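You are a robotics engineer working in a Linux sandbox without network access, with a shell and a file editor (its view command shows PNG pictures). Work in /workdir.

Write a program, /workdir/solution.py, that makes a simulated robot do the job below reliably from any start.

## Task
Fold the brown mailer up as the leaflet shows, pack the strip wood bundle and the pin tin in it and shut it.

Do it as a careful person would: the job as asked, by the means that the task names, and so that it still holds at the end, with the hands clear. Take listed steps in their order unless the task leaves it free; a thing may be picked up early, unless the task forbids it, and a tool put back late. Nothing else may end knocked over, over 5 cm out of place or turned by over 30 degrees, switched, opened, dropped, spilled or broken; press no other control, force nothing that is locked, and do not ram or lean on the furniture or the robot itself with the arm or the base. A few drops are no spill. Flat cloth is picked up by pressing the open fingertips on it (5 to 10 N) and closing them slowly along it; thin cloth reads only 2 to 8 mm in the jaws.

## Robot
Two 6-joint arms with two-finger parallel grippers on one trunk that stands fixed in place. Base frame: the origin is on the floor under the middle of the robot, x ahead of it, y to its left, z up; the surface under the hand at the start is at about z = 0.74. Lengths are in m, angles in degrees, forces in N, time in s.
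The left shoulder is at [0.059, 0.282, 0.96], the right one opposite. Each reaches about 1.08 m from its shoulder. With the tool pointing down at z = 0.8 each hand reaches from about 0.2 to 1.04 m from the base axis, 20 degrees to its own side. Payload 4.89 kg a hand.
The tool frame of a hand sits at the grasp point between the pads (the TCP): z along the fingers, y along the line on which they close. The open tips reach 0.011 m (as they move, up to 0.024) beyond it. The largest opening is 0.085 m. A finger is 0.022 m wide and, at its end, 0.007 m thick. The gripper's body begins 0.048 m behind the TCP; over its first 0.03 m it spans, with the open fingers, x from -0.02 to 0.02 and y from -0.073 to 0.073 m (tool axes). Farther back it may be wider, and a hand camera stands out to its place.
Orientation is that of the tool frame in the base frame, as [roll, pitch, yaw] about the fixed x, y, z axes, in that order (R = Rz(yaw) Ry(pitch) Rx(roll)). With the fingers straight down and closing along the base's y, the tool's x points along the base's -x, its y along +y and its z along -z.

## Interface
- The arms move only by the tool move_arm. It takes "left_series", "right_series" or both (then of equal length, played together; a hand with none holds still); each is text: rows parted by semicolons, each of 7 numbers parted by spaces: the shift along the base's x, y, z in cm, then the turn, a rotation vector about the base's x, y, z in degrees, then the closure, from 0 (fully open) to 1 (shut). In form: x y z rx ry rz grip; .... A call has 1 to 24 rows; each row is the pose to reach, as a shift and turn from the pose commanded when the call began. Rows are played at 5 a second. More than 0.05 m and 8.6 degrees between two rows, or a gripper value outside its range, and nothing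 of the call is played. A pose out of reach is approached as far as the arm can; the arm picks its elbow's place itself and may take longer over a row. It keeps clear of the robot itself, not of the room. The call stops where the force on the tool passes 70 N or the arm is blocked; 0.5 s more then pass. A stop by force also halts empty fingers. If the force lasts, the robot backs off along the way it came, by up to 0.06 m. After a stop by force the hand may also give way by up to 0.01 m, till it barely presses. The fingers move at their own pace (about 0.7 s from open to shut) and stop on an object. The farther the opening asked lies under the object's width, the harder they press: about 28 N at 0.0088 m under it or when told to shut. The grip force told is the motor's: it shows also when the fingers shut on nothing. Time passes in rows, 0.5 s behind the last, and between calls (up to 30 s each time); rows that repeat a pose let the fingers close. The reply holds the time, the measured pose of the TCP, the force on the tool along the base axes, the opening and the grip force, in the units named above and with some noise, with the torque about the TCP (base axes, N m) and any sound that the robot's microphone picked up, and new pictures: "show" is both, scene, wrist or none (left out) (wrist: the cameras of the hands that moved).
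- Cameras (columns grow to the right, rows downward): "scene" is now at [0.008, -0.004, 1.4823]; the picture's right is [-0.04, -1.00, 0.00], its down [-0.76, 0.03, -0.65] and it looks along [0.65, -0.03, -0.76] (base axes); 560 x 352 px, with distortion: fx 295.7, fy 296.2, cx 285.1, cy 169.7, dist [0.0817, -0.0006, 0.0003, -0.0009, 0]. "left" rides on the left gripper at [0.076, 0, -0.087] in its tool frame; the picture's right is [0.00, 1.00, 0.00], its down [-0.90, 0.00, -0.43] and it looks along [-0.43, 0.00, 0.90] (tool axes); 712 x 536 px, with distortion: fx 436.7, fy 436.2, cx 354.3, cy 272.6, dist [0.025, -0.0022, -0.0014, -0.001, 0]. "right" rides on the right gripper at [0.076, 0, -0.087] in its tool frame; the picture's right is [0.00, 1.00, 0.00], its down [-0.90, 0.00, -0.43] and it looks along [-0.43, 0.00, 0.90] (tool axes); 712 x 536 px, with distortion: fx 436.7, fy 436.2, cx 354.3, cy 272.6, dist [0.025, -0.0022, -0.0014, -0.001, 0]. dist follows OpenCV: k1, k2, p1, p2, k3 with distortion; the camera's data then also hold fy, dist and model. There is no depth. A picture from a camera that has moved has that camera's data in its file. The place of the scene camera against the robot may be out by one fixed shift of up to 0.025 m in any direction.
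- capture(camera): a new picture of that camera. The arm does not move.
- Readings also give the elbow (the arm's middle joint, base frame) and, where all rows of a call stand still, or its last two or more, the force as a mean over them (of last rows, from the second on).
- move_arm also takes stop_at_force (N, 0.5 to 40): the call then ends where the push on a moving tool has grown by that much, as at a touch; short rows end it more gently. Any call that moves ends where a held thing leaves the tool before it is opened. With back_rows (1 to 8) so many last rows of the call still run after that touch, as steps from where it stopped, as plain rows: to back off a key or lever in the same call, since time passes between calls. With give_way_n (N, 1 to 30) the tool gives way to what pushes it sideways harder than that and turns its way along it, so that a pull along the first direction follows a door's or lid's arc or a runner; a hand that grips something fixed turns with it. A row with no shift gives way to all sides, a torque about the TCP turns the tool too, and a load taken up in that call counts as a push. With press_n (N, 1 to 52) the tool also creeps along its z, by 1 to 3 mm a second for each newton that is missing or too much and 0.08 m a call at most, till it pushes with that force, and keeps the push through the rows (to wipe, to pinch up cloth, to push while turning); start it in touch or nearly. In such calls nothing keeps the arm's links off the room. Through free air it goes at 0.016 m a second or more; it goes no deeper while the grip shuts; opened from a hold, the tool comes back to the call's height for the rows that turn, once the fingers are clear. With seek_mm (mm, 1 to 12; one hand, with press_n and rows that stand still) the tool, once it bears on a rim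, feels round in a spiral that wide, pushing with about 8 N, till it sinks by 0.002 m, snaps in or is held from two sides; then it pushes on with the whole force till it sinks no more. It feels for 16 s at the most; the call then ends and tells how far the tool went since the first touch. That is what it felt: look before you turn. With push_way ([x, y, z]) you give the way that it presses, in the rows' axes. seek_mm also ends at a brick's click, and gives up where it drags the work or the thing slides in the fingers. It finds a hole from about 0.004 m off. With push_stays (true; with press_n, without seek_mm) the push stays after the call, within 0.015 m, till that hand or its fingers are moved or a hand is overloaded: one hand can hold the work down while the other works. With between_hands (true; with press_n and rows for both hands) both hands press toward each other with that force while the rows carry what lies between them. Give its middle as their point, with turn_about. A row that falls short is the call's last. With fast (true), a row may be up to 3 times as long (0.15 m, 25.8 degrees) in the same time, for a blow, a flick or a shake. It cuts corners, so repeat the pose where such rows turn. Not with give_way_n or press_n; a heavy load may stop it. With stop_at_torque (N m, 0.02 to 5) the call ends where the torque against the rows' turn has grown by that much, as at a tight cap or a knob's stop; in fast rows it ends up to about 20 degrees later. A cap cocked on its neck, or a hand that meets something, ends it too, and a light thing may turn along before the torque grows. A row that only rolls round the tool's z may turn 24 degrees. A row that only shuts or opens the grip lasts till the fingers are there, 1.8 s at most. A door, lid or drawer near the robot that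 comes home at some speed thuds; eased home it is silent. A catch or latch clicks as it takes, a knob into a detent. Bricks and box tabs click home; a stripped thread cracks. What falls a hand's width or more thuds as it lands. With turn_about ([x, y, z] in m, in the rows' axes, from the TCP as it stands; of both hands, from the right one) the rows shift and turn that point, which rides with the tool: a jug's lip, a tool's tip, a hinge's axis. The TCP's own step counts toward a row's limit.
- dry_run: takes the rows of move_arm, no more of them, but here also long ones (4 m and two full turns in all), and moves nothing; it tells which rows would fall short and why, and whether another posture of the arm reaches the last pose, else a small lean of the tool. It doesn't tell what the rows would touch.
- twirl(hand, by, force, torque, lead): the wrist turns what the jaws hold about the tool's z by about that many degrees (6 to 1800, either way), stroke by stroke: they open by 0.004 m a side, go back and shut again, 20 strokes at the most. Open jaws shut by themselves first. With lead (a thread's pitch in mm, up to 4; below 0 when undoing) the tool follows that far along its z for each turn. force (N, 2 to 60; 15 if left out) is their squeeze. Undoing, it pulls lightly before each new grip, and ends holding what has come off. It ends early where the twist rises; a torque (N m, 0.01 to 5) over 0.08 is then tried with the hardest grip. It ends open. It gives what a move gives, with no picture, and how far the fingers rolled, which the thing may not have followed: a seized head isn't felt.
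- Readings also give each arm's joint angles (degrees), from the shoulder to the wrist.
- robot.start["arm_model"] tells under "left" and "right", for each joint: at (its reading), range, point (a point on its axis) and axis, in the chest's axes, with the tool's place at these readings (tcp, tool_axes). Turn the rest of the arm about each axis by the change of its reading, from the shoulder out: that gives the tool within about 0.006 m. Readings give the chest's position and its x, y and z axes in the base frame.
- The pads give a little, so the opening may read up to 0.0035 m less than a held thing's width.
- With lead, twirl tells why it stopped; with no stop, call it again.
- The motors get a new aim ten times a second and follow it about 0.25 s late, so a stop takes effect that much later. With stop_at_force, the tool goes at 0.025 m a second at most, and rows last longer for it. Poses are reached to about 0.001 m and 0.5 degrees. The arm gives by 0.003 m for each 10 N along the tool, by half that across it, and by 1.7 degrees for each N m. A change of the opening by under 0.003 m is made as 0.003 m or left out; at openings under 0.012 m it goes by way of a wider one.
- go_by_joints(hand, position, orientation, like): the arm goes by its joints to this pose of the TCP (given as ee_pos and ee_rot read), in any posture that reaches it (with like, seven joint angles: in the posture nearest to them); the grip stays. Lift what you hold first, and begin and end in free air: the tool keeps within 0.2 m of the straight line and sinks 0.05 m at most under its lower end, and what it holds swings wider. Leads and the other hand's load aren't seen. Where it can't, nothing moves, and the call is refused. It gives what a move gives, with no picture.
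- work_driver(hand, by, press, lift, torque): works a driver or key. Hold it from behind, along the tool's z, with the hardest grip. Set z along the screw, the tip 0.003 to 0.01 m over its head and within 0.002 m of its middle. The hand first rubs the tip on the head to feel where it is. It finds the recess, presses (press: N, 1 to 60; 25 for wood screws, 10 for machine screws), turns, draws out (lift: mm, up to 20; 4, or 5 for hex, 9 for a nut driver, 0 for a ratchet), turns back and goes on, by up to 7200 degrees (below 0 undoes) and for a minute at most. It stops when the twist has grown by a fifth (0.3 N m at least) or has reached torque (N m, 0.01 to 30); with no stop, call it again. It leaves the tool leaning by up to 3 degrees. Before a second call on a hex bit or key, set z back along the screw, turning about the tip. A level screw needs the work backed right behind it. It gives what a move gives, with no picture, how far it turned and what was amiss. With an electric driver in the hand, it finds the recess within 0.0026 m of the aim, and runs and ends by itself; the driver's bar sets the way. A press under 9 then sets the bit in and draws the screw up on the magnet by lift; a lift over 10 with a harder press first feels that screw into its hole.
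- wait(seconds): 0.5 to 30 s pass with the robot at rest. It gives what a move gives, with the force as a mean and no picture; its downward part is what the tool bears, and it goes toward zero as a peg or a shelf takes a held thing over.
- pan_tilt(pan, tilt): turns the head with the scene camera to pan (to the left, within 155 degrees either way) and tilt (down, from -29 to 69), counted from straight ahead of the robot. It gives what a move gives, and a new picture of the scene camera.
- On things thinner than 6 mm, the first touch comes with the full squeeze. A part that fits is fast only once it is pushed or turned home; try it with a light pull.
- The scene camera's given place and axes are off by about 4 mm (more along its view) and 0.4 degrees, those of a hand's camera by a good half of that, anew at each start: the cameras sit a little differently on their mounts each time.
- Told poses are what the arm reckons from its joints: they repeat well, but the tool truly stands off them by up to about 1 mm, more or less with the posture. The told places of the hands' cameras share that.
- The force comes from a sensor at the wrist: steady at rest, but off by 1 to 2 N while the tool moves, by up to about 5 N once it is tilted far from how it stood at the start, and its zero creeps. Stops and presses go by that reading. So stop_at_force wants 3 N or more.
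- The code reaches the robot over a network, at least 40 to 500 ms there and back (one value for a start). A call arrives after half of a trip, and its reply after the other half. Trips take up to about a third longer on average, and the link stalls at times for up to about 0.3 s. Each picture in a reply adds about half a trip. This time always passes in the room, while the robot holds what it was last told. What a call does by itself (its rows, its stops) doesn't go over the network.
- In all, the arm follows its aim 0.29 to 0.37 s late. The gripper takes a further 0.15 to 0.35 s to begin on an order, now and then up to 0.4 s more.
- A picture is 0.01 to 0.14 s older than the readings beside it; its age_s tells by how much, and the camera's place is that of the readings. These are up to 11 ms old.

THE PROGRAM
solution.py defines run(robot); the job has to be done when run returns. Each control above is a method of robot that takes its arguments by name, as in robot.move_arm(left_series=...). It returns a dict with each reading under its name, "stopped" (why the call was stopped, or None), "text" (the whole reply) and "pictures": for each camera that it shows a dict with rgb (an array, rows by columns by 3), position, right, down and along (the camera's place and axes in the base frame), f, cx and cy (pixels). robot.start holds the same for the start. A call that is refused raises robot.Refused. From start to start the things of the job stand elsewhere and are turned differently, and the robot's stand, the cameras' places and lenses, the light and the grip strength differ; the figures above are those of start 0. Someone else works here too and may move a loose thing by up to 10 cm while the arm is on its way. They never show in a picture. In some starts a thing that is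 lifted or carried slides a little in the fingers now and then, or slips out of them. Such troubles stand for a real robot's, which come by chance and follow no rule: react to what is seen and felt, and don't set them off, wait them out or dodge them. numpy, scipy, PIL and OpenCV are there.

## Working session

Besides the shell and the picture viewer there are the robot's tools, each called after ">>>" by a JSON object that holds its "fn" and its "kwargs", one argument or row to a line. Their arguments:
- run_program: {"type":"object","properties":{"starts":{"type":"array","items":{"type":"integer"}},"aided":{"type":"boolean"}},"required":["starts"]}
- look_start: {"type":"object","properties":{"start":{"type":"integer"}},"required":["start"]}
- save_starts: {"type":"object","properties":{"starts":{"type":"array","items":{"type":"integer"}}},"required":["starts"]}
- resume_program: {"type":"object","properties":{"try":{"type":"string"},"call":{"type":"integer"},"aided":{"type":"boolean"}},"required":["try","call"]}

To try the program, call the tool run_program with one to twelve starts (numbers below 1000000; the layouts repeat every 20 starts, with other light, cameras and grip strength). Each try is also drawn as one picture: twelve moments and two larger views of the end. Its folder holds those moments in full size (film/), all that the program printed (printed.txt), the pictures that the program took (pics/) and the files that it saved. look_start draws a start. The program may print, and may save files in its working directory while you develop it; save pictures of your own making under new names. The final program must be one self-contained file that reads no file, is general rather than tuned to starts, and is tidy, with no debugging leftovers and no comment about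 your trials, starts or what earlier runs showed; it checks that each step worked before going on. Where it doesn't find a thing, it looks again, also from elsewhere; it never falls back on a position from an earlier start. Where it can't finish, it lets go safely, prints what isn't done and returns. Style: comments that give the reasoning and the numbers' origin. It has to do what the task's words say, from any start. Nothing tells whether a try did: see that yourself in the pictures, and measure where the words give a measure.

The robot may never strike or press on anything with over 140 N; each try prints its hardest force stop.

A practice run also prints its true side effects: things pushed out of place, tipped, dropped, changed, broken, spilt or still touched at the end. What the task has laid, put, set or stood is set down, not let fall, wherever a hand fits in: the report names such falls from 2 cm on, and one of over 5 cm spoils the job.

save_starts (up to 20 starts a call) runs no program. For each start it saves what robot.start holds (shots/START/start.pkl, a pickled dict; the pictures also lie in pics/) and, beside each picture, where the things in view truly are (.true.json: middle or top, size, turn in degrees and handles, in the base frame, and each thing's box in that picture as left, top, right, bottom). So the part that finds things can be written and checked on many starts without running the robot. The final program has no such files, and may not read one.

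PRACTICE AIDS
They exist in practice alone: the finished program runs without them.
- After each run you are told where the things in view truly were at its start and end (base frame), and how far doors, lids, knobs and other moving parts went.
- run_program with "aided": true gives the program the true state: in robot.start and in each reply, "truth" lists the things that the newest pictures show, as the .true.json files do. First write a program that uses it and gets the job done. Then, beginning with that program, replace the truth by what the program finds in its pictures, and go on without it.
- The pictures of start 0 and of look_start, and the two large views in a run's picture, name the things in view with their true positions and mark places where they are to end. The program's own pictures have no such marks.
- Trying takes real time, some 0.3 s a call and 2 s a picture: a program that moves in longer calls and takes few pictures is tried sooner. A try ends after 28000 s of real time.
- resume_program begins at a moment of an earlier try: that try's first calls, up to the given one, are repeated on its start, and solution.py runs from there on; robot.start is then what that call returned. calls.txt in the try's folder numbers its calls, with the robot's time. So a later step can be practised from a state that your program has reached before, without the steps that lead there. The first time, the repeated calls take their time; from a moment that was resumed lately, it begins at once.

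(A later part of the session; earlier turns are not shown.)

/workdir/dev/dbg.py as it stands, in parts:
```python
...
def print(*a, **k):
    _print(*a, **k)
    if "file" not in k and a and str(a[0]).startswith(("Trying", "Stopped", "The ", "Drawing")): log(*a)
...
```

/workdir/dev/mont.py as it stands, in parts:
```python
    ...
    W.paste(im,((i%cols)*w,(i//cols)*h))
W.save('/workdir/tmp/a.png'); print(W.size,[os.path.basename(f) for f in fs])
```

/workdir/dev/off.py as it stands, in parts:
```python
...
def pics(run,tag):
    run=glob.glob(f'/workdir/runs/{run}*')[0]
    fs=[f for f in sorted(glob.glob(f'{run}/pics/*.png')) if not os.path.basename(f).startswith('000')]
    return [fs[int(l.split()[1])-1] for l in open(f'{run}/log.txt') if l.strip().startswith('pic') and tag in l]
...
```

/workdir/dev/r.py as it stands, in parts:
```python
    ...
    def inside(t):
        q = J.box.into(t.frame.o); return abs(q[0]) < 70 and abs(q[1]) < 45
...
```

>>> {"fn": "run_program", "kwargs": {
  "starts": [40,41,42,43,46,51]
}}

```text
start 40: the program ran to its end; ended at 690 s after 330 calls; force stops 0; side effects: none; picture: runs/063_start40/film.png
truly, at the start (base frame, m): brown mailer middle [0.615, 0.001, 0.741], turned -133.0 degrees; strip wood bundle middle [0.711, 0.258, 0.749], turned 72.0 degrees; brown mailer inside top [0.618, -0.002, 0.743], turned -133.0 degrees; pin tin middle [0.652, -0.357, 0.749], turned -101.0 degrees; brown mailer left front ear middle [0.635, 0.14, 0.741], turned to -0.0 degrees (shut 90.0, open 0.0); brown mailer right lid wing middle [0.66, -0.188, 0.741], turned to 0.0 degrees (shut 90.0, open 0.0); brown mailer right back ear middle [0.594, -0.138, 0.741], turned to 0.0 degrees (shut 90.0, open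 0.0); brown mailer front wall middle [0.555, 0.057, 0.741], turned to 0.0 degrees (shut 90.0, open 0.0); brown mailer left outer wall middle [0.701, 0.093, 0.741], turned to -0.0 degrees (shut 90.0, open 0.0); brown mailer right wall top middle [0.505, -0.116, 0.741], turned to -0.0 degrees (shut 90.0, open 0.0); brown mailer left wall top middle [0.725, 0.118, 0.741], turned to -0.0 degrees (shut 90.0, open 0.0); brown mailer right inner wall middle [0.482, -0.14, 0.741], turned to -0.0 degrees (shut 90.0, open 0.0); brown mailer right outer wall middle [0.528, -0.091, 0.741], turned to -0.0 degrees (shut 90.0, open 0.0); brown mailer left inner wall middle [0.747, 0.142, 0.741], turned to -0.0 degrees (shut 90.0, open 0.0); brown mailer lid middle [0.733, -0.11, 0.741], turned to -0.0 degrees (shut 90.0, open 0.0); brown mailer back wall middle [0.674, -0.055, 0.741], turned to -0.0 degrees (shut 90.0, open 0.0)
truly, at the end (base frame, m): brown mailer left wall top middle [0.593, 0.097, 0.802], turned to 93.4 degrees (shut 90.0, open 0.0); brown mailer right wall top middle [0.596, -0.088, 0.802], turned to 94.4 degrees (shut 90.0, open 0.0); brown mailer left lid wing middle [0.595, 0.089, 0.778], turned to 89.0 degrees (shut 90.0, open 0.0); brown mailer right lid wing middle [0.597, -0.08, 0.778], turned to 89.0 degrees (shut 90.0, open 0.0); brown mailer left outer wall middle [0.593, 0.101, 0.772], turned to 89.6 degrees (shut 90.0, open 0.0); brown mailer right outer wall middle [0.596, -0.091, 0.772], turned to 89.6 degrees (shut 90.0, open 0.0); brown mailer left inner wall middle [0.593, 0.093, 0.772], turned to 85.9 degrees (shut 90.0, open 0.0); brown mailer right inner wall middle [0.596, -0.084, 0.772], turned to 84.9 degrees (shut 90.0, open 0.0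); brown mailer lid middle [0.595, 0.005, 0.8], turned to 91.5 degrees (shut 90.0, open 0.0); brown mailer front wall middle [0.543, 0.004, 0.772], turned to 89.3 degrees (shut 90.0, open 0.0); brown mailer tuck flap middle [0.546, 0.004, 0.771], turned to 88.1 degrees (shut 90.0, open 0.0); brown mailer back wall middle [0.645, 0.005, 0.772], turned to 91.1 degrees (shut 90.0, open 0.0)
truly, parts that move: brown mailer left front ear turns from 90 (shut) to 0 (open) degrees: -0 at the start, -76.6 to 158.9 on the way, 89.5 at the end; brown mailer right lid wing turns from 90 (shut) to 0 (open) degrees: 0 at the start, 0 to 162.9 on the way, 89 at the end; brown mailer right back ear turns from 90 (shut) to 0 (open) degrees: 0 at the start, -78.2 to 159.2 on the way, 89.5 at the end; brown mailer front wall turns from 90 (shut) to 0 (open) degrees: 0 at the start, 0 to 161.7 on the way, 89.3 at the end; brown mailer left outer wall turns from 90 (shut) to 0 (open) degrees: -0 at the start, -0 to 90.4 on the way, 89.6 at the end; brown mailer right wall top turns from 90 (shut) to 0 (open) degrees: -0 at the start, -0 to 98.5 on the way, 94.4 at the end; brown mailer left wall top turns from 90 (shut) to 0 (open) degrees: -0 at the start, -0 to 98.3 on the way, 93.4 at the end; brown mailer right inner wall turns from 90 (shut) to 0 (open) degrees: -0 at the start, -0 to 110.3 on the way, 84.9 at the end
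The mailer is folded, packed and shut.

start 41: the program ran to its end; ended at 709 s after 340 calls; force stops 0; side effects: none; picture: runs/063_start41/film.png
truly, at the start (base frame, m): brown mailer middle [0.487, -0.027, 0.741], turned -107.0 degrees; strip wood bundle middle [0.497, 0.285, 0.749], turned -151.0 degrees; brown mailer inside top [0.491, -0.028, 0.743], turned -107.0 degrees; pin tin middle [0.54, -0.362, 0.749], turned -68.0 degrees; brown mailer left inner wall middle [0.544, 0.158, 0.741], turned to -0.0 degrees (shut 90.0, open 0.0); brown mailer left wall top middle [0.534, 0.126, 0.741], turned to -0.0 degrees (shut 90.0, open 0.0); brown mailer left outer wall middle [0.524, 0.094, 0.741], turned to -0.0 degrees (shut 90.0, open 0.0); brown mailer left front ear middle [0.444, 0.106, 0.741], turned to -0.0 degrees (shut 90.0, open 0.0); brown mailer left back ear middle [0.598, 0.059, 0.741], turned to 0.0 degrees (shut 90.0, open 0.0); brown mailer left lid wing middle [0.674, 0.027, 0.741], turned to 0.0 degrees (shut 90.0, open 0.0); brown mailer front wall middle [0.409, -0.003, 0.741], turned to 0.0 degrees (shut 90.0, open 0.0); brown mailer back wall middle [0.566, -0.051, 0.741], turned to -0.0 degrees (shut 90.0, open 0.0); brown mailer right lid wing middle [0.612, -0.177, 0.741], turned to 0.0 degrees (shut 90.0, open 0.0); brown mailer lid middle [0.643, -0.075, 0.741], turned to -0.0 degrees (shut 90.0, open 0.0); brown mailer right back ear middle [0.531, -0.161, 0.741], turned to 0.0 degrees (shut 90.0, open 0.0); brown mailer tuck flap middle [0.716, -0.097, 0.741], turned to -0.0 degrees (shut 90.0, open 0.0)
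truly, at the end (base frame, m): brown mailer left wall top middle [0.49, 0.032, 0.802], turned to 94.3 degrees (shut 90.0, open 0.0); brown mailer right wall top middle [0.501, -0.154, 0.802], turned to 94.6 degrees (shut 90.0, open 0.0); brown mailer left lid wing middle [0.492, 0.024, 0.778], turned to 89.0 degrees (shut 90.0, open 0.0); brown mailer right lid wing middle [0.502, -0.146, 0.778], turned to 89.0 degrees (shut 90.0, open 0.0); brown mailer left outer wall middle [0.49, 0.035, 0.772], turned to 89.6 degrees (shut 90.0, open 0.0); brown mailer right outer wall middle [0.501, -0.157, 0.772], turned to 89.6 degrees (shut 90.0, open 0.0); brown mailer left inner wall middle [0.491, 0.028, 0.772], turned to 85.0 degrees (shut 90.0, open 0.0); brown mailer right inner wall middle [0.501, -0.15, 0.772], turned to 84.7 degrees (shut 90.0, open 0.0); brown mailer lid middle [0.496, -0.061, 0.8], turned to 91.5 degrees (shut 90.0, open 0.0); brown mailer front wall middle [0.444, -0.064, 0.772], turned to 89.3 degrees (shut 90.0, open 0.0); brown mailer tuck flap middle [0.447, -0.064, 0.771], turned to 88.1 degrees (shut 90.0, open 0.0); brown mailer back wall middle [0.546, -0.058, 0.772], turned to 91.1 degrees (shut 90.0, open 0.0)
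truly, parts that move: brown mailer left inner wall turns from 90 (shut) to 0 (open) degrees: -0 at the start, -0 to 109.3 on the way, 85 at the end; brown mailer left wall top turns from 90 (shut) to 0 (open) degrees: -0 at the start, -0 to 98.6 on the way, 94.3 at the end; brown mailer left outer wall turns from 90 (shut) to 0 (open) degrees: -0 at the start, -0 to 90.4 on the way, 89.6 at the end; brown mailer left front ear turns from 90 (shut) to 0 (open) degrees: -0 at the start, -77 to 159.2 on the way, 89.5 at the end; brown mailer left back ear turns from 90 (shut) to 0 (open) degrees: 0 at the start, -78.1 to 164.2 on the way, 89.5 at the end; brown mailer left lid wing turns from 90 (shut) to 0 (open) degrees: 0 at the start, 0 to 161.4 on the way, 89 at the end; brown mailer front wall turns from 90 (shut) to 0 (open) degrees: 0 at the start, 0 to 161.7 on the way, 89.3 at the end; brown mailer back wall turns from 90 (shut) to 0 (open) degrees: -0 at the start, -0 to 161.3 on the way, 91.1 at the end
Trying to pack the strip wood bundle: stopped in row 13 (left hand): the held thing left the tool; the commanded pose is now the measured one
The mailer is folded, packed and shut.

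start 42: the program ran to its end; ended at 782 s after 334 calls; force stops 0; side effects: none; picture: runs/063_start42/film.png
truly, at the start (base frame, m): brown mailer middle [0.632, -0.117, 0.741], turned -107.0 degrees; strip wood bundle middle [0.672, 0.195, 0.749], turned -5.0 degrees; brown mailer inside top [0.636, -0.119, 0.743], turned -107.0 degrees; pin tin middle [0.699, -0.416, 0.749], turned -120.0 degrees; brown mailer right inner wall middle [0.575, -0.302, 0.741], turned to -0.0 degrees (shut 90.0, open 0.0); brown mailer right wall top middle [0.585, -0.271, 0.741], turned to -0.0 degrees (shut 90.0, open 0.0); brown mailer right outer wall middle [0.595, -0.238, 0.741], turned to -0.0 degrees (shut 90.0, open 0.0); brown mailer right back ear middle [0.675, -0.251, 0.741], turned to 0.0 degrees (shut 90.0, open 0.0); brown mailer right front ear middle [0.521, -0.203, 0.741], turned to -0.0 degrees (shut 90.0, open 0.0); brown mailer left inner wall middle [0.689, 0.067, 0.741], turned to -0.0 degrees (shut 90.0, open 0.0); brown mailer left wall top middle [0.679, 0.036, 0.741], turned to -0.0 degrees (shut 90.0, open 0.0); brown mailer left front ear middle [0.589, 0.016, 0.741], turned to -0.0 degrees (shut 90.0, open 0.0); brown mailer right lid wing middle [0.756, -0.268, 0.741], turned to 0.0 degrees (shut 90.0, open 0.0); brown mailer left outer wall middle [0.669, 0.003, 0.741], turned to -0.0 degrees (shut 90.0, open 0.0); brown mailer back wall middle [0.71, -0.142, 0.741], turned to -0.0 degrees (shut 90.0, open 0.0); brown mailer front wall middle [0.554, -0.093, 0.741], turned to 0.0 degrees (shut 90.0, open 0.0)
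truly, at the end (base frame, m): brown mailer right wall top middle [0.632, -0.07, 0.802], turned to 94.0 degrees (shut 90.0, open 0.0); brown mailer left wall top middle [0.625, 0.116, 0.802], turned to 93.6 degrees (shut 90.0, open 0.0); brown mailer right lid wing middle [0.633, -0.062, 0.778], turned to 89.0 degrees (shut 90.0, open 0.0); brown mailer right outer wall middle [0.632, -0.073, 0.772], turned to 89.6 degrees (shut 90.0, open 0.0); brown mailer left lid wing middle [0.627, 0.108, 0.778], turned to 89.0 degrees (shut 90.0, open 0.0); brown mailer right inner wall middle [0.632, -0.066, 0.772], turned to 85.3 degrees (shut 90.0, open 0.0); brown mailer left outer wall middle [0.625, 0.119, 0.772], turned to 89.6 degrees (shut 90.0, open 0.0); brown mailer left inner wall middle [0.625, 0.112, 0.772], turned to 85.7 degrees (shut 90.0, open 0.0); brown mailer lid middle [0.629, 0.023, 0.8], turned to 91.5 degrees (shut 90.0, open 0.0); brown mailer front wall middle [0.577, 0.021, 0.772], turned to 89.3 degrees (shut 90.0, open 0.0); brown mailer tuck flap middle [0.58, 0.021, 0.771], turned to 88.1 degrees (shut 90.0, open 0.0); brown mailer back wall middle [0.679, 0.025, 0.772], turned to 91.1 degrees (shut 90.0, open 0.0)
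truly, parts that move: brown mailer right inner wall turns from 90 (shut) to 0 (open) degrees: -0 at the start, -0 to 110.3 on the way, 85.3 at the end; brown mailer right wall top turns from 90 (shut) to 0 (open) degrees: -0 at the start, -0 to 98.9 on the way, 94 at the end; brown mailer right outer wall turns from 90 (shut) to 0 (open) degrees: -0 at the start, -0 to 90.4 on the way, 89.6 at the end; brown mailer right back ear turns from 90 (shut) to 0 (open) degrees: 0 at the start, -78.6 to 161.6 on the way, 89.5 at the end; brown mailer right front ear turns from 90 (shut) to 0 (open) degrees: -0 at the start, -78.9 to 161.9 on the way, 89.5 at the end; brown mailer left inner wall turns from 90 (shut) to 0 (open) degrees: -0 at the start, -0 to 112.4 on the way, 85.7 at the end; brown mailer left wall top turns from 90 (shut) to 0 (open) degrees: -0 at the start, -0 to 95 on the way, 93.6 at the end; brown mailer left front ear turns from 90 (shut) to 0 (open) degrees: -0 at the start, -76.3 to 156.1 on the way, 89.5 at the end
The mailer is folded, packed and shut.

start 43: the program ran to its end; ended at 759 s after 330 calls; force stops 0; side effects: none; picture: runs/063_start43/film.png
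truly, at the start (base frame, m): brown mailer middle [0.637, -0.011, 0.741], turned -114.0 degrees; strip wood bundle middle [0.659, 0.284, 0.749], turned -28.0 degrees; brown mailer inside top [0.64, -0.013, 0.743], turned -114.0 degrees; pin tin middle [0.7, -0.321, 0.749], turned -100.0 degrees; brown mailer right lid wing middle [0.74, -0.175, 0.741], turned to 0.0 degrees (shut 90.0, open 0.0); brown mailer right back ear middle [0.662, -0.149, 0.741], turned to 0.0 degrees (shut 90.0, open 0.0); brown mailer left front ear middle [0.611, 0.127, 0.741], turned to -0.0 degrees (shut 90.0, open 0.0); brown mailer right inner wall middle [0.557, -0.187, 0.741], turned to -0.0 degrees (shut 90.0, open 0.0); brown mailer right wall top middle [0.57, -0.157, 0.741], turned to -0.0 degrees (shut 90.0, open 0.0); brown mailer left inner wall middle [0.717, 0.165, 0.741], turned to -0.0 degrees (shut 90.0, open 0.0); brown mailer right outer wall middle [0.584, -0.126, 0.741], turned to -0.0 degrees (shut 90.0, open 0.0); brown mailer left wall top middle [0.703, 0.135, 0.741], turned to -0.0 degrees (shut 90.0, open 0.0); brown mailer lid middle [0.785, -0.078, 0.741], turned to -0.0 degrees (shut 90.0, open 0.0); brown mailer left outer wall middle [0.689, 0.104, 0.741], turned to -0.0 degrees (shut 90.0, open 0.0); brown mailer tuck flap middle [0.854, -0.11, 0.741], turned to -0.0 degrees (shut 90.0, open 0.0); brown mailer back wall middle [0.711, -0.045, 0.741], turned to -0.0 degrees (shut 90.0, open 0.0)
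truly, at the end (base frame, m): brown mailer left wall top middle [0.624, 0.116, 0.802], turned to 93.1 degrees (shut 90.0, open 0.0); brown mailer right wall top middle [0.634, -0.07, 0.802], turned to 93.8 degrees (shut 90.0, open 0.0); brown mailer left lid wing middle [0.626, 0.108, 0.778], turned to 89.0 degrees (shut 90.0, open 0.0); brown mailer right lid wing middle [0.635, -0.062, 0.778], turned to 89.0 degrees (shut 90.0, open 0.0); brown mailer left outer wall middle [0.624, 0.119, 0.772], turned to 89.6 degrees (shut 90.0, open 0.0); brown mailer right outer wall middle [0.635, -0.073, 0.772], turned to 89.6 degrees (shut 90.0, open 0.0); brown mailer left inner wall middle [0.625, 0.112, 0.772], turned to 86.2 degrees (shut 90.0, open 0.0); brown mailer right inner wall middle [0.634, -0.066, 0.772], turned to 85.5 degrees (shut 90.0, open 0.0); brown mailer lid middle [0.63, 0.023, 0.8], turned to 91.5 degrees (shut 90.0, open 0.0); brown mailer front wall middle [0.578, 0.02, 0.772], turned to 89.2 degrees (shut 90.0, open 0.0); brown mailer tuck flap middle [0.581, 0.02, 0.771], turned to 88.1 degrees (shut 90.0, open 0.0); brown mailer back wall middle [0.68, 0.026, 0.772], turned to 91.1 degrees (shut 90.0, open 0.0)
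truly, parts that move: brown mailer right lid wing turns from 90 (shut) to 0 (open) degrees: 0 at the start, 0 to 157.9 on the way, 89 at the end; brown mailer right back ear turns from 90 (shut) to 0 (open) degrees: 0 at the start, -77.9 to 159.1 on the way, 89.5 at the end; brown mailer left front ear turns from 90 (shut) to 0 (open) degrees: -0 at the start, -76.2 to 159.3 on the way, 89.4 at the end; brown mailer right inner wall turns from 90 (shut) to 0 (open) degrees: -0 at the start, -0 to 110.1 on the way, 85.5 at the end; brown mailer right wall top turns from 90 (shut) to 0 (open) degrees: -0 at the start, -0 to 98.9 on the way, 93.8 at the end; brown mailer left inner wall turns from 90 (shut) to 0 (open) degrees: -0 at the start, -0 to 114.2 on the way, 86.2 at the end; brown mailer right outer wall turns from 90 (shut) to 0 (open) degrees: -0 at the start, -0 to 90.4 on the way, 89.6 at the end; brown mailer left wall top turns from 90 (shut) to 0 (open) degrees: -0 at the start, -0 to 94.6 on the way, 93.1 at the end
The mailer is folded, packed and shut.

start 46: the program ran to its end; ended at 697 s after 331 calls; force stops 0; side effects: none; picture: runs/063_start46/film.png
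truly, at the start (base frame, m): brown mailer middle [0.479, 0.011, 0.741], turned -108.0 degrees; strip wood bundle middle [0.529, 0.29, 0.749], turned -141.0 degrees; brown mailer inside top [0.482, 0.01, 0.743], turned -108.0 degrees; pin tin middle [0.562, -0.349, 0.749], turned -102.0 degrees; brown mailer left inner wall middle [0.538, 0.195, 0.741], turned to -0.0 degrees (shut 90.0, open 0.0); brown mailer right lid wing middle [0.6, -0.141, 0.741], turned to 0.0 degrees (shut 90.0, open 0.0); brown mailer left wall top middle [0.528, 0.164, 0.741], turned to -0.0 degrees (shut 90.0, open 0.0); brown mailer left back ear middle [0.591, 0.096, 0.741], turned to 0.0 degrees (shut 90.0, open 0.0); brown mailer left outer wall middle [0.518, 0.131, 0.741], turned to -0.0 degrees (shut 90.0, open 0.0); brown mailer left lid wing middle [0.666, 0.062, 0.741], turned to 0.0 degrees (shut 90.0, open 0.0); brown mailer right back ear middle [0.52, -0.123, 0.741], turned to 0.0 degrees (shut 90.0, open 0.0); leaflet middle [0.89, -0.097, 0.873], turned -96.0 degrees; brown mailer tuck flap middle [0.706, -0.063, 0.741], turned to -0.0 degrees (shut 90.0, open 0.0); brown mailer right inner wall middle [0.419, -0.173, 0.741], turned to -0.0 degrees (shut 90.0, open 0.0); brown mailer lid middle [0.633, -0.039, 0.741], turned to -0.0 degrees (shut 90.0, open 0.0); brown mailer left front ear middle [0.437, 0.145, 0.741], turned to -0.0 degrees (shut 90.0, open 0.0)
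truly, at the end (base frame, m): brown mailer left wall top middle [0.491, 0.032, 0.802], turned to 94.0 degrees (shut 90.0, open 0.0); brown mailer right wall top middle [0.503, -0.153, 0.802], turned to 93.6 degrees (shut 90.0, open 0.0); brown mailer left lid wing middle [0.493, 0.024, 0.778], turned to 89.0 degrees (shut 90.0, open 0.0); brown mailer right lid wing middle [0.504, -0.146, 0.778], turned to 89.0 degrees (shut 90.0, open 0.0); brown mailer left outer wall middle [0.491, 0.035, 0.772], turned to 89.6 degrees (shut 90.0, open 0.0); brown mailer right outer wall middle [0.503, -0.157, 0.772], turned to 89.6 degrees (shut 90.0, open 0.0); brown mailer left inner wall middle [0.492, 0.028, 0.772], turned to 85.3 degrees (shut 90.0, open 0.0); brown mailer right inner wall middle [0.503, -0.15, 0.772], turned to 85.7 degrees (shut 90.0, open 0.0); brown mailer lid middle [0.498, -0.061, 0.8], turned to 91.5 degrees (shut 90.0, open 0.0); brown mailer front wall middle [0.445, -0.064, 0.772], turned to 89.3 degrees (shut 90.0, open 0.0); brown mailer tuck flap middle [0.448, -0.064, 0.771], turned to 88.1 degrees (shut 90.0, open 0.0); brown mailer back wall middle [0.548, -0.058, 0.772], turned to 91.1 degrees (shut 90.0, open 0.0)
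truly, parts that move: brown mailer left inner wall turns from 90 (shut) to 0 (open) degrees: -0 at the start, -0 to 110.7 on the way, 85.3 at the end; brown mailer right lid wing turns from 90 (shut) to 0 (open) degrees: 0 at the start, -2.9 to 161.7 on the way, 89 at the end; brown mailer left wall top turns from 90 (shut) to 0 (open) degrees: -0 at the start, -0 to 98.8 on the way, 94 at the end; brown mailer left back ear turns from 90 (shut) to 0 (open) degrees: 0 at the start, -78.3 to 164.9 on the way, 89.5 at the end; brown mailer left outer wall turns from 90 (shut) to 0 (open) degrees: -0 at the start, -0 to 90.4 on the way, 89.6 at the end; brown mailer left lid wing turns from 90 (shut) to 0 (open) degrees: 0 at the start, 0 to 161.7 on the way, 89 at the end; brown mailer right back ear turns from 90 (shut) to 0 (open) degrees: 0 at the start, -78.3 to 159.5 on the way, 89.5 at the end; brown mailer tuck flap turns from 90 (shut) to 0 (open) degrees: -0 at the start, -0 to 122.9 on the way, 88.1 at the end
The mailer is folded, packed and shut.

start 51: the program ran to its end; ended at 750 s after 331 calls; force stops 0; side effects: none; picture: runs/063_start51/film.png
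truly, at the start (base frame, m): brown mailer middle [0.55, -0.004, 0.741], turned -115.0 degrees; strip wood bundle middle [0.673, 0.251, 0.749], turned -5.0 degrees; brown mailer inside top [0.553, -0.005, 0.743], turned -115.0 degrees; pin tin middle [0.594, -0.369, 0.749], turned -116.0 degrees; brown mailer left inner wall middle [0.632, 0.171, 0.741], turned to -0.0 degrees (shut 90.0, open 0.0); brown mailer left wall top middle [0.618, 0.141, 0.741], turned to -0.0 degrees (shut 90.0, open 0.0); brown mailer left front ear middle [0.526, 0.135, 0.741], turned to -0.0 degrees (shut 90.0, open 0.0); brown mailer right lid wing middle [0.651, -0.17, 0.741], turned to 0.0 degrees (shut 90.0, open 0.0); brown mailer left outer wall middle [0.604, 0.111, 0.741], turned to -0.0 degrees (shut 90.0, open 0.0); brown mailer right back ear middle [0.573, -0.142, 0.741], turned to 0.0 degrees (shut 90.0, open 0.0); brown mailer right inner wall middle [0.467, -0.178, 0.741], turned to -0.0 degrees (shut 90.0, open 0.0); brown mailer right wall top middle [0.481, -0.148, 0.741], turned to -0.0 degrees (shut 90.0, open 0.0); brown mailer left back ear middle [0.672, 0.066, 0.741], turned to 0.0 degrees (shut 90.0, open 0.0); brown mailer right outer wall middle [0.495, -0.118, 0.741], turned to -0.0 degrees (shut 90.0, open 0.0); brown mailer front wall middle [0.476, 0.031, 0.741], turned to 0.0 degrees (shut 90.0, open 0.0); brown mailer lid middle [0.696, -0.073, 0.741], turned to -0.0 degrees (shut 90.0, open 0.0)
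truly, at the end (base frame, m): brown mailer right wall top middle [0.551, -0.122, 0.802], turned to 94.1 degrees (shut 90.0, open 0.0); brown mailer left wall top middle [0.543, 0.064, 0.802], turned to 94.3 degrees (shut 90.0, open 0.0); brown mailer right lid wing middle [0.552, -0.114, 0.778], turned to 89.0 degrees (shut 90.0, open 0.0); brown mailer left lid wing middle [0.545, 0.056, 0.778], turned to 89.0 degrees (shut 90.0, open 0.0); brown mailer right outer wall middle [0.552, -0.125, 0.772], turned to 89.6 degrees (shut 90.0, open 0.0); brown mailer left outer wall middle [0.543, 0.067, 0.772], turned to 89.6 degrees (shut 90.0, open 0.0); brown mailer right inner wall middle [0.551, -0.118, 0.772], turned to 85.3 degrees (shut 90.0, open 0.0); brown mailer left inner wall middle [0.543, 0.06, 0.772], turned to 85.0 degrees (shut 90.0, open 0.0); brown mailer lid middle [0.548, -0.029, 0.8], turned to 91.5 degrees (shut 90.0, open 0.0); brown mailer front wall middle [0.495, -0.031, 0.772], turned to 89.3 degrees (shut 90.0, open 0.0); brown mailer tuck flap middle [0.498, -0.031, 0.771], turned to 88.1 degrees (shut 90.0, open 0.0); brown mailer back wall middle [0.598, -0.027, 0.772], turned to 91.1 degrees (shut 90.0, open 0.0)
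truly, parts that move: brown mailer left inner wall turns from 90 (shut) to 0 (open) degrees: -0 at the start, -0 to 113.2 on the way, 85 at the end; brown mailer left wall top turns from 90 (shut) to 0 (open) degrees: -0 at the start, -0 to 94.9 on the way, 94.3 at the end; brown mailer left front ear turns from 90 (shut) to 0 (open) degrees: -0 at the start, -76.9 to 156.8 on the way, 89.4 at the end; brown mailer right lid wing turns from 90 (shut) to 0 (open) degrees: 0 at the start, -2.9 to 160.2 on the way, 89 at the end; brown mailer left outer wall turns from 90 (shut) to 0 (open) degrees: -0 at the start, -0 to 90.4 on the way, 89.6 at the end; brown mailer right back ear turns from 90 (shut) to 0 (open) degrees: 0 at the start, -78.8 to 161.7 on the way, 89.4 at the end; brown mailer right inner wall turns from 90 (shut) to 0 (open) degrees: -0 at the start, -0 to 110.2 on the way, 85.3 at the end; brown mailer right wall top turns from 90 (shut) to 0 (open) degrees: -0 at the start, -0 to 99.1 on the way, 94.1 at the end
The mailer is folded, packed and shut.
```

```bash
cd /workdir; ls runs/063_start41 runs/063_start41/film; ls runs/063_start41/pics | tail -5; cat runs/063_start41/printed.txt; md5sum solution.py
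```

```text
runs/063_start41:
calls.txt
film
film.png
pics
printed.txt
solution.py

runs/063_start41/film:
00_0s.png
01_7s.png
02_37s.png
03_79s.png
04_118s.png
05_175s.png
06_278s.png
07_391s.png
08_513s.png
09_561s.png
10_631s.png
11_709s.png
373_right.png
387_left.json
387_left.png
388_right.json
388_right.png
Trying to pack the strip wood bundle: stopped in row 13 (left hand): the held thing left the tool; the commanded pose is now the measured one
The mailer is folded, packed and shut.
e983b2e01388a42db34fb6c956374a39  solution.py
```

View /workdir/runs/063_start41/film.png

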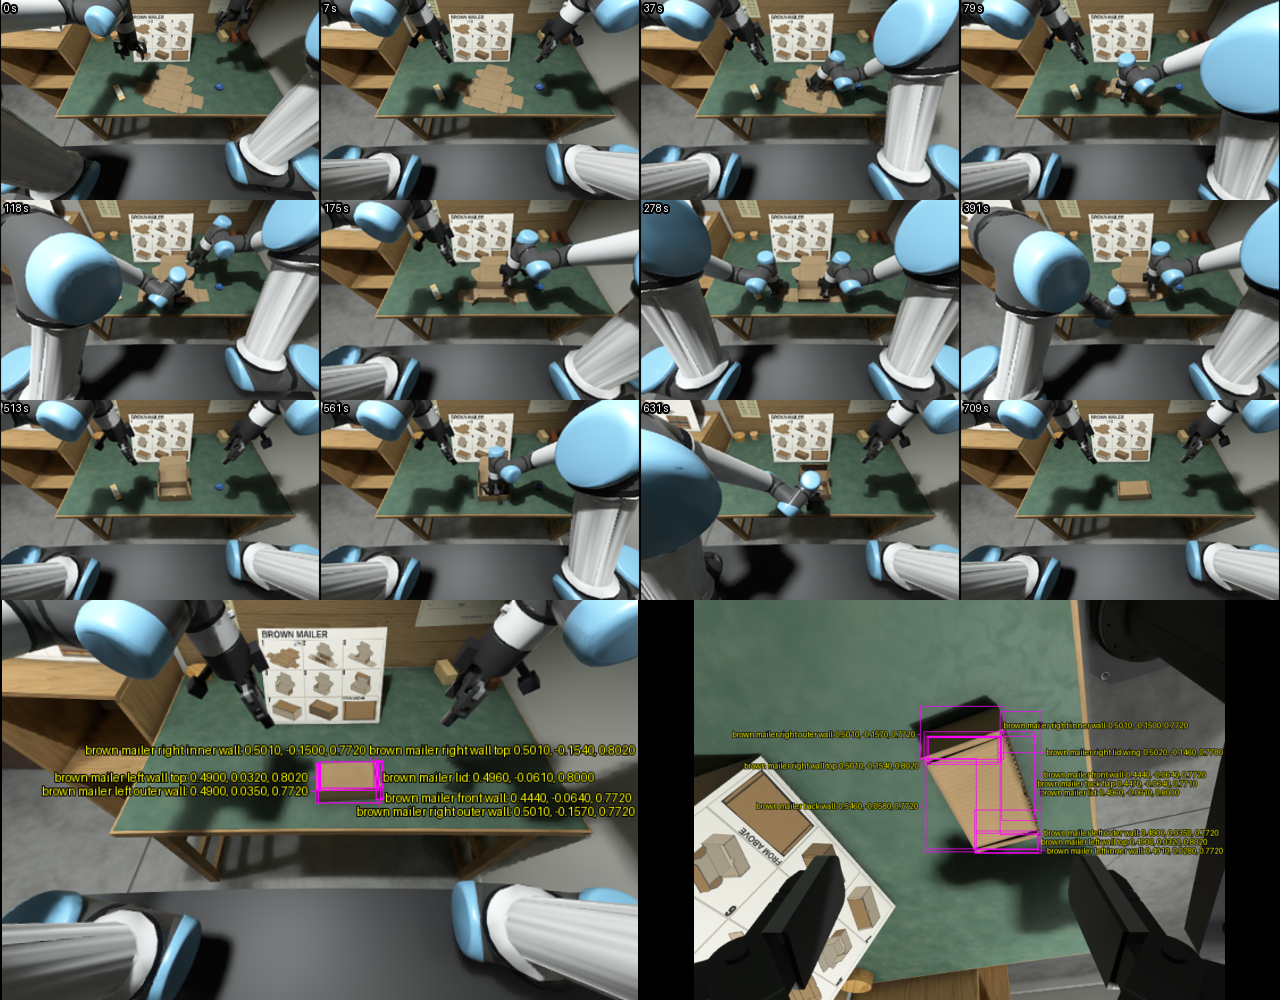

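```bash
cd /workdir && cat > dev/inside.py <<'EOF'
# python3 dev/inside.py RUN : the box's inside after the lid was raised, and the shut box, for each start of a run -> tmp/a.png
import sys, glob, json, re, numpy as np, cv2
tiles=[]
for d in sorted(sum((glob.glob('/workdir/runs/%s*'%r) for r in sys.argv[1:]),[])):
    fs=[f for f in sorted(glob.glob(d+'/pics/*.png')) if '/000' not in f]
    col=[]
    for f in (fs[-8],fs[-1]):
        im=cv2.imread(f)
        c=cv2.resize(im[90:350,226:486],(210,210),interpolation=cv2.INTER_AREA)
        c=np.clip(255*(c/255.)**0.7,0,255).astype(np.uint8)
        col.append(c)
    t=np.vstack(col); cv2.putText(t,d.split('start')[1],(4,16),0,0.6,(0,255,255),2); tiles.append(t)
while len(tiles)%6: tiles.append(0*tiles[0])
cv2.imwrite('/workdir/tmp/a.png',np.vstack([np.hstack(tiles[i:i+6]) for i in range(0,len(tiles),6)]))
EOF
python3 dev/inside.py 063; awk '$2>505 && $2<575' runs/063_start41/calls.txt | cut -c1-110 | head -40
```

```text
229 506.8 s move_arm
230 510.5 s move_arm
231 513.5 s move_arm
232 513.5 s capture
233 513.7 s capture
234 514.9 s capture
235 519.5 s move_arm
236 519.6 s capture
237 520.9 s move_arm
238 522.5 s move_arm
239 524.4 s move_arm
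240 524.5 s capture
241 527.8 s move_arm
242 529.5 s move_arm
243 532.4 s move_arm
244 532.4 s capture
245 532.6 s capture
246 532.8 s capture
247 536.0 s move_arm
248 536.1 s capture
249 537.4 s move_arm
250 539.2 s move_arm
251 541.3 s move_arm
252 541.4 s capture
253 546.6 s move_arm
254 549.2 s move_arm
255 550.9 s move_arm
256 553.9 s move_arm
257 553.9 s capture
258 554.1 s capture
259 557.8 s move_arm
260 558.0 s capture
261 559.4 s move_arm
262 561.1 s move_arm
263 564.1 s move_arm
264 568.0 s move_arm
265 568.1 s capture
266 568.2 s capture
267 568.5 s capture
268 572.1 s move_arm
```

View /workdir/tmp/a.png

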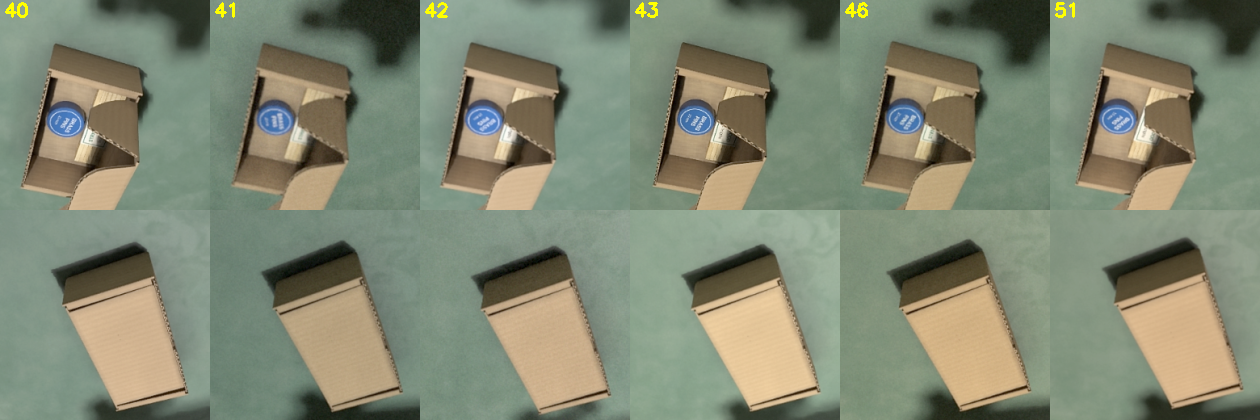

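```bash
cd /workdir && ls runs/063_start41/pics | grep png | awk -F_ '$1>=233 && $1<=262' | tr '\n' ' '; python3 - <<'EOF'
import cv2,glob,numpy as np
fs=[f for f in sorted(glob.glob('/workdir/runs/063_start41/pics/*.png')) if '/000' not in f]
sc=[i for i,f in enumerate(fs) if 'scene' in f]
print([fs[i][-13:] for i in sc])
ims=[cv2.resize(cv2.imread(fs[i])[90:250,150:400],(400,256)) for i in sc[-3:]]
cv2.imwrite('/workdir/tmp/a.png',np.hstack(ims))
EOF
```

```text
244_left.png 245_right.png 248_left.png 252_left.png 259_left.png 260_right.png ['001_scene.png', '009_scene.png', '010_scene.png', '011_scene.png', '012_scene.png', '025_scene.png', '277_scene.png', '289_scene.png', '311_scene.png']
```

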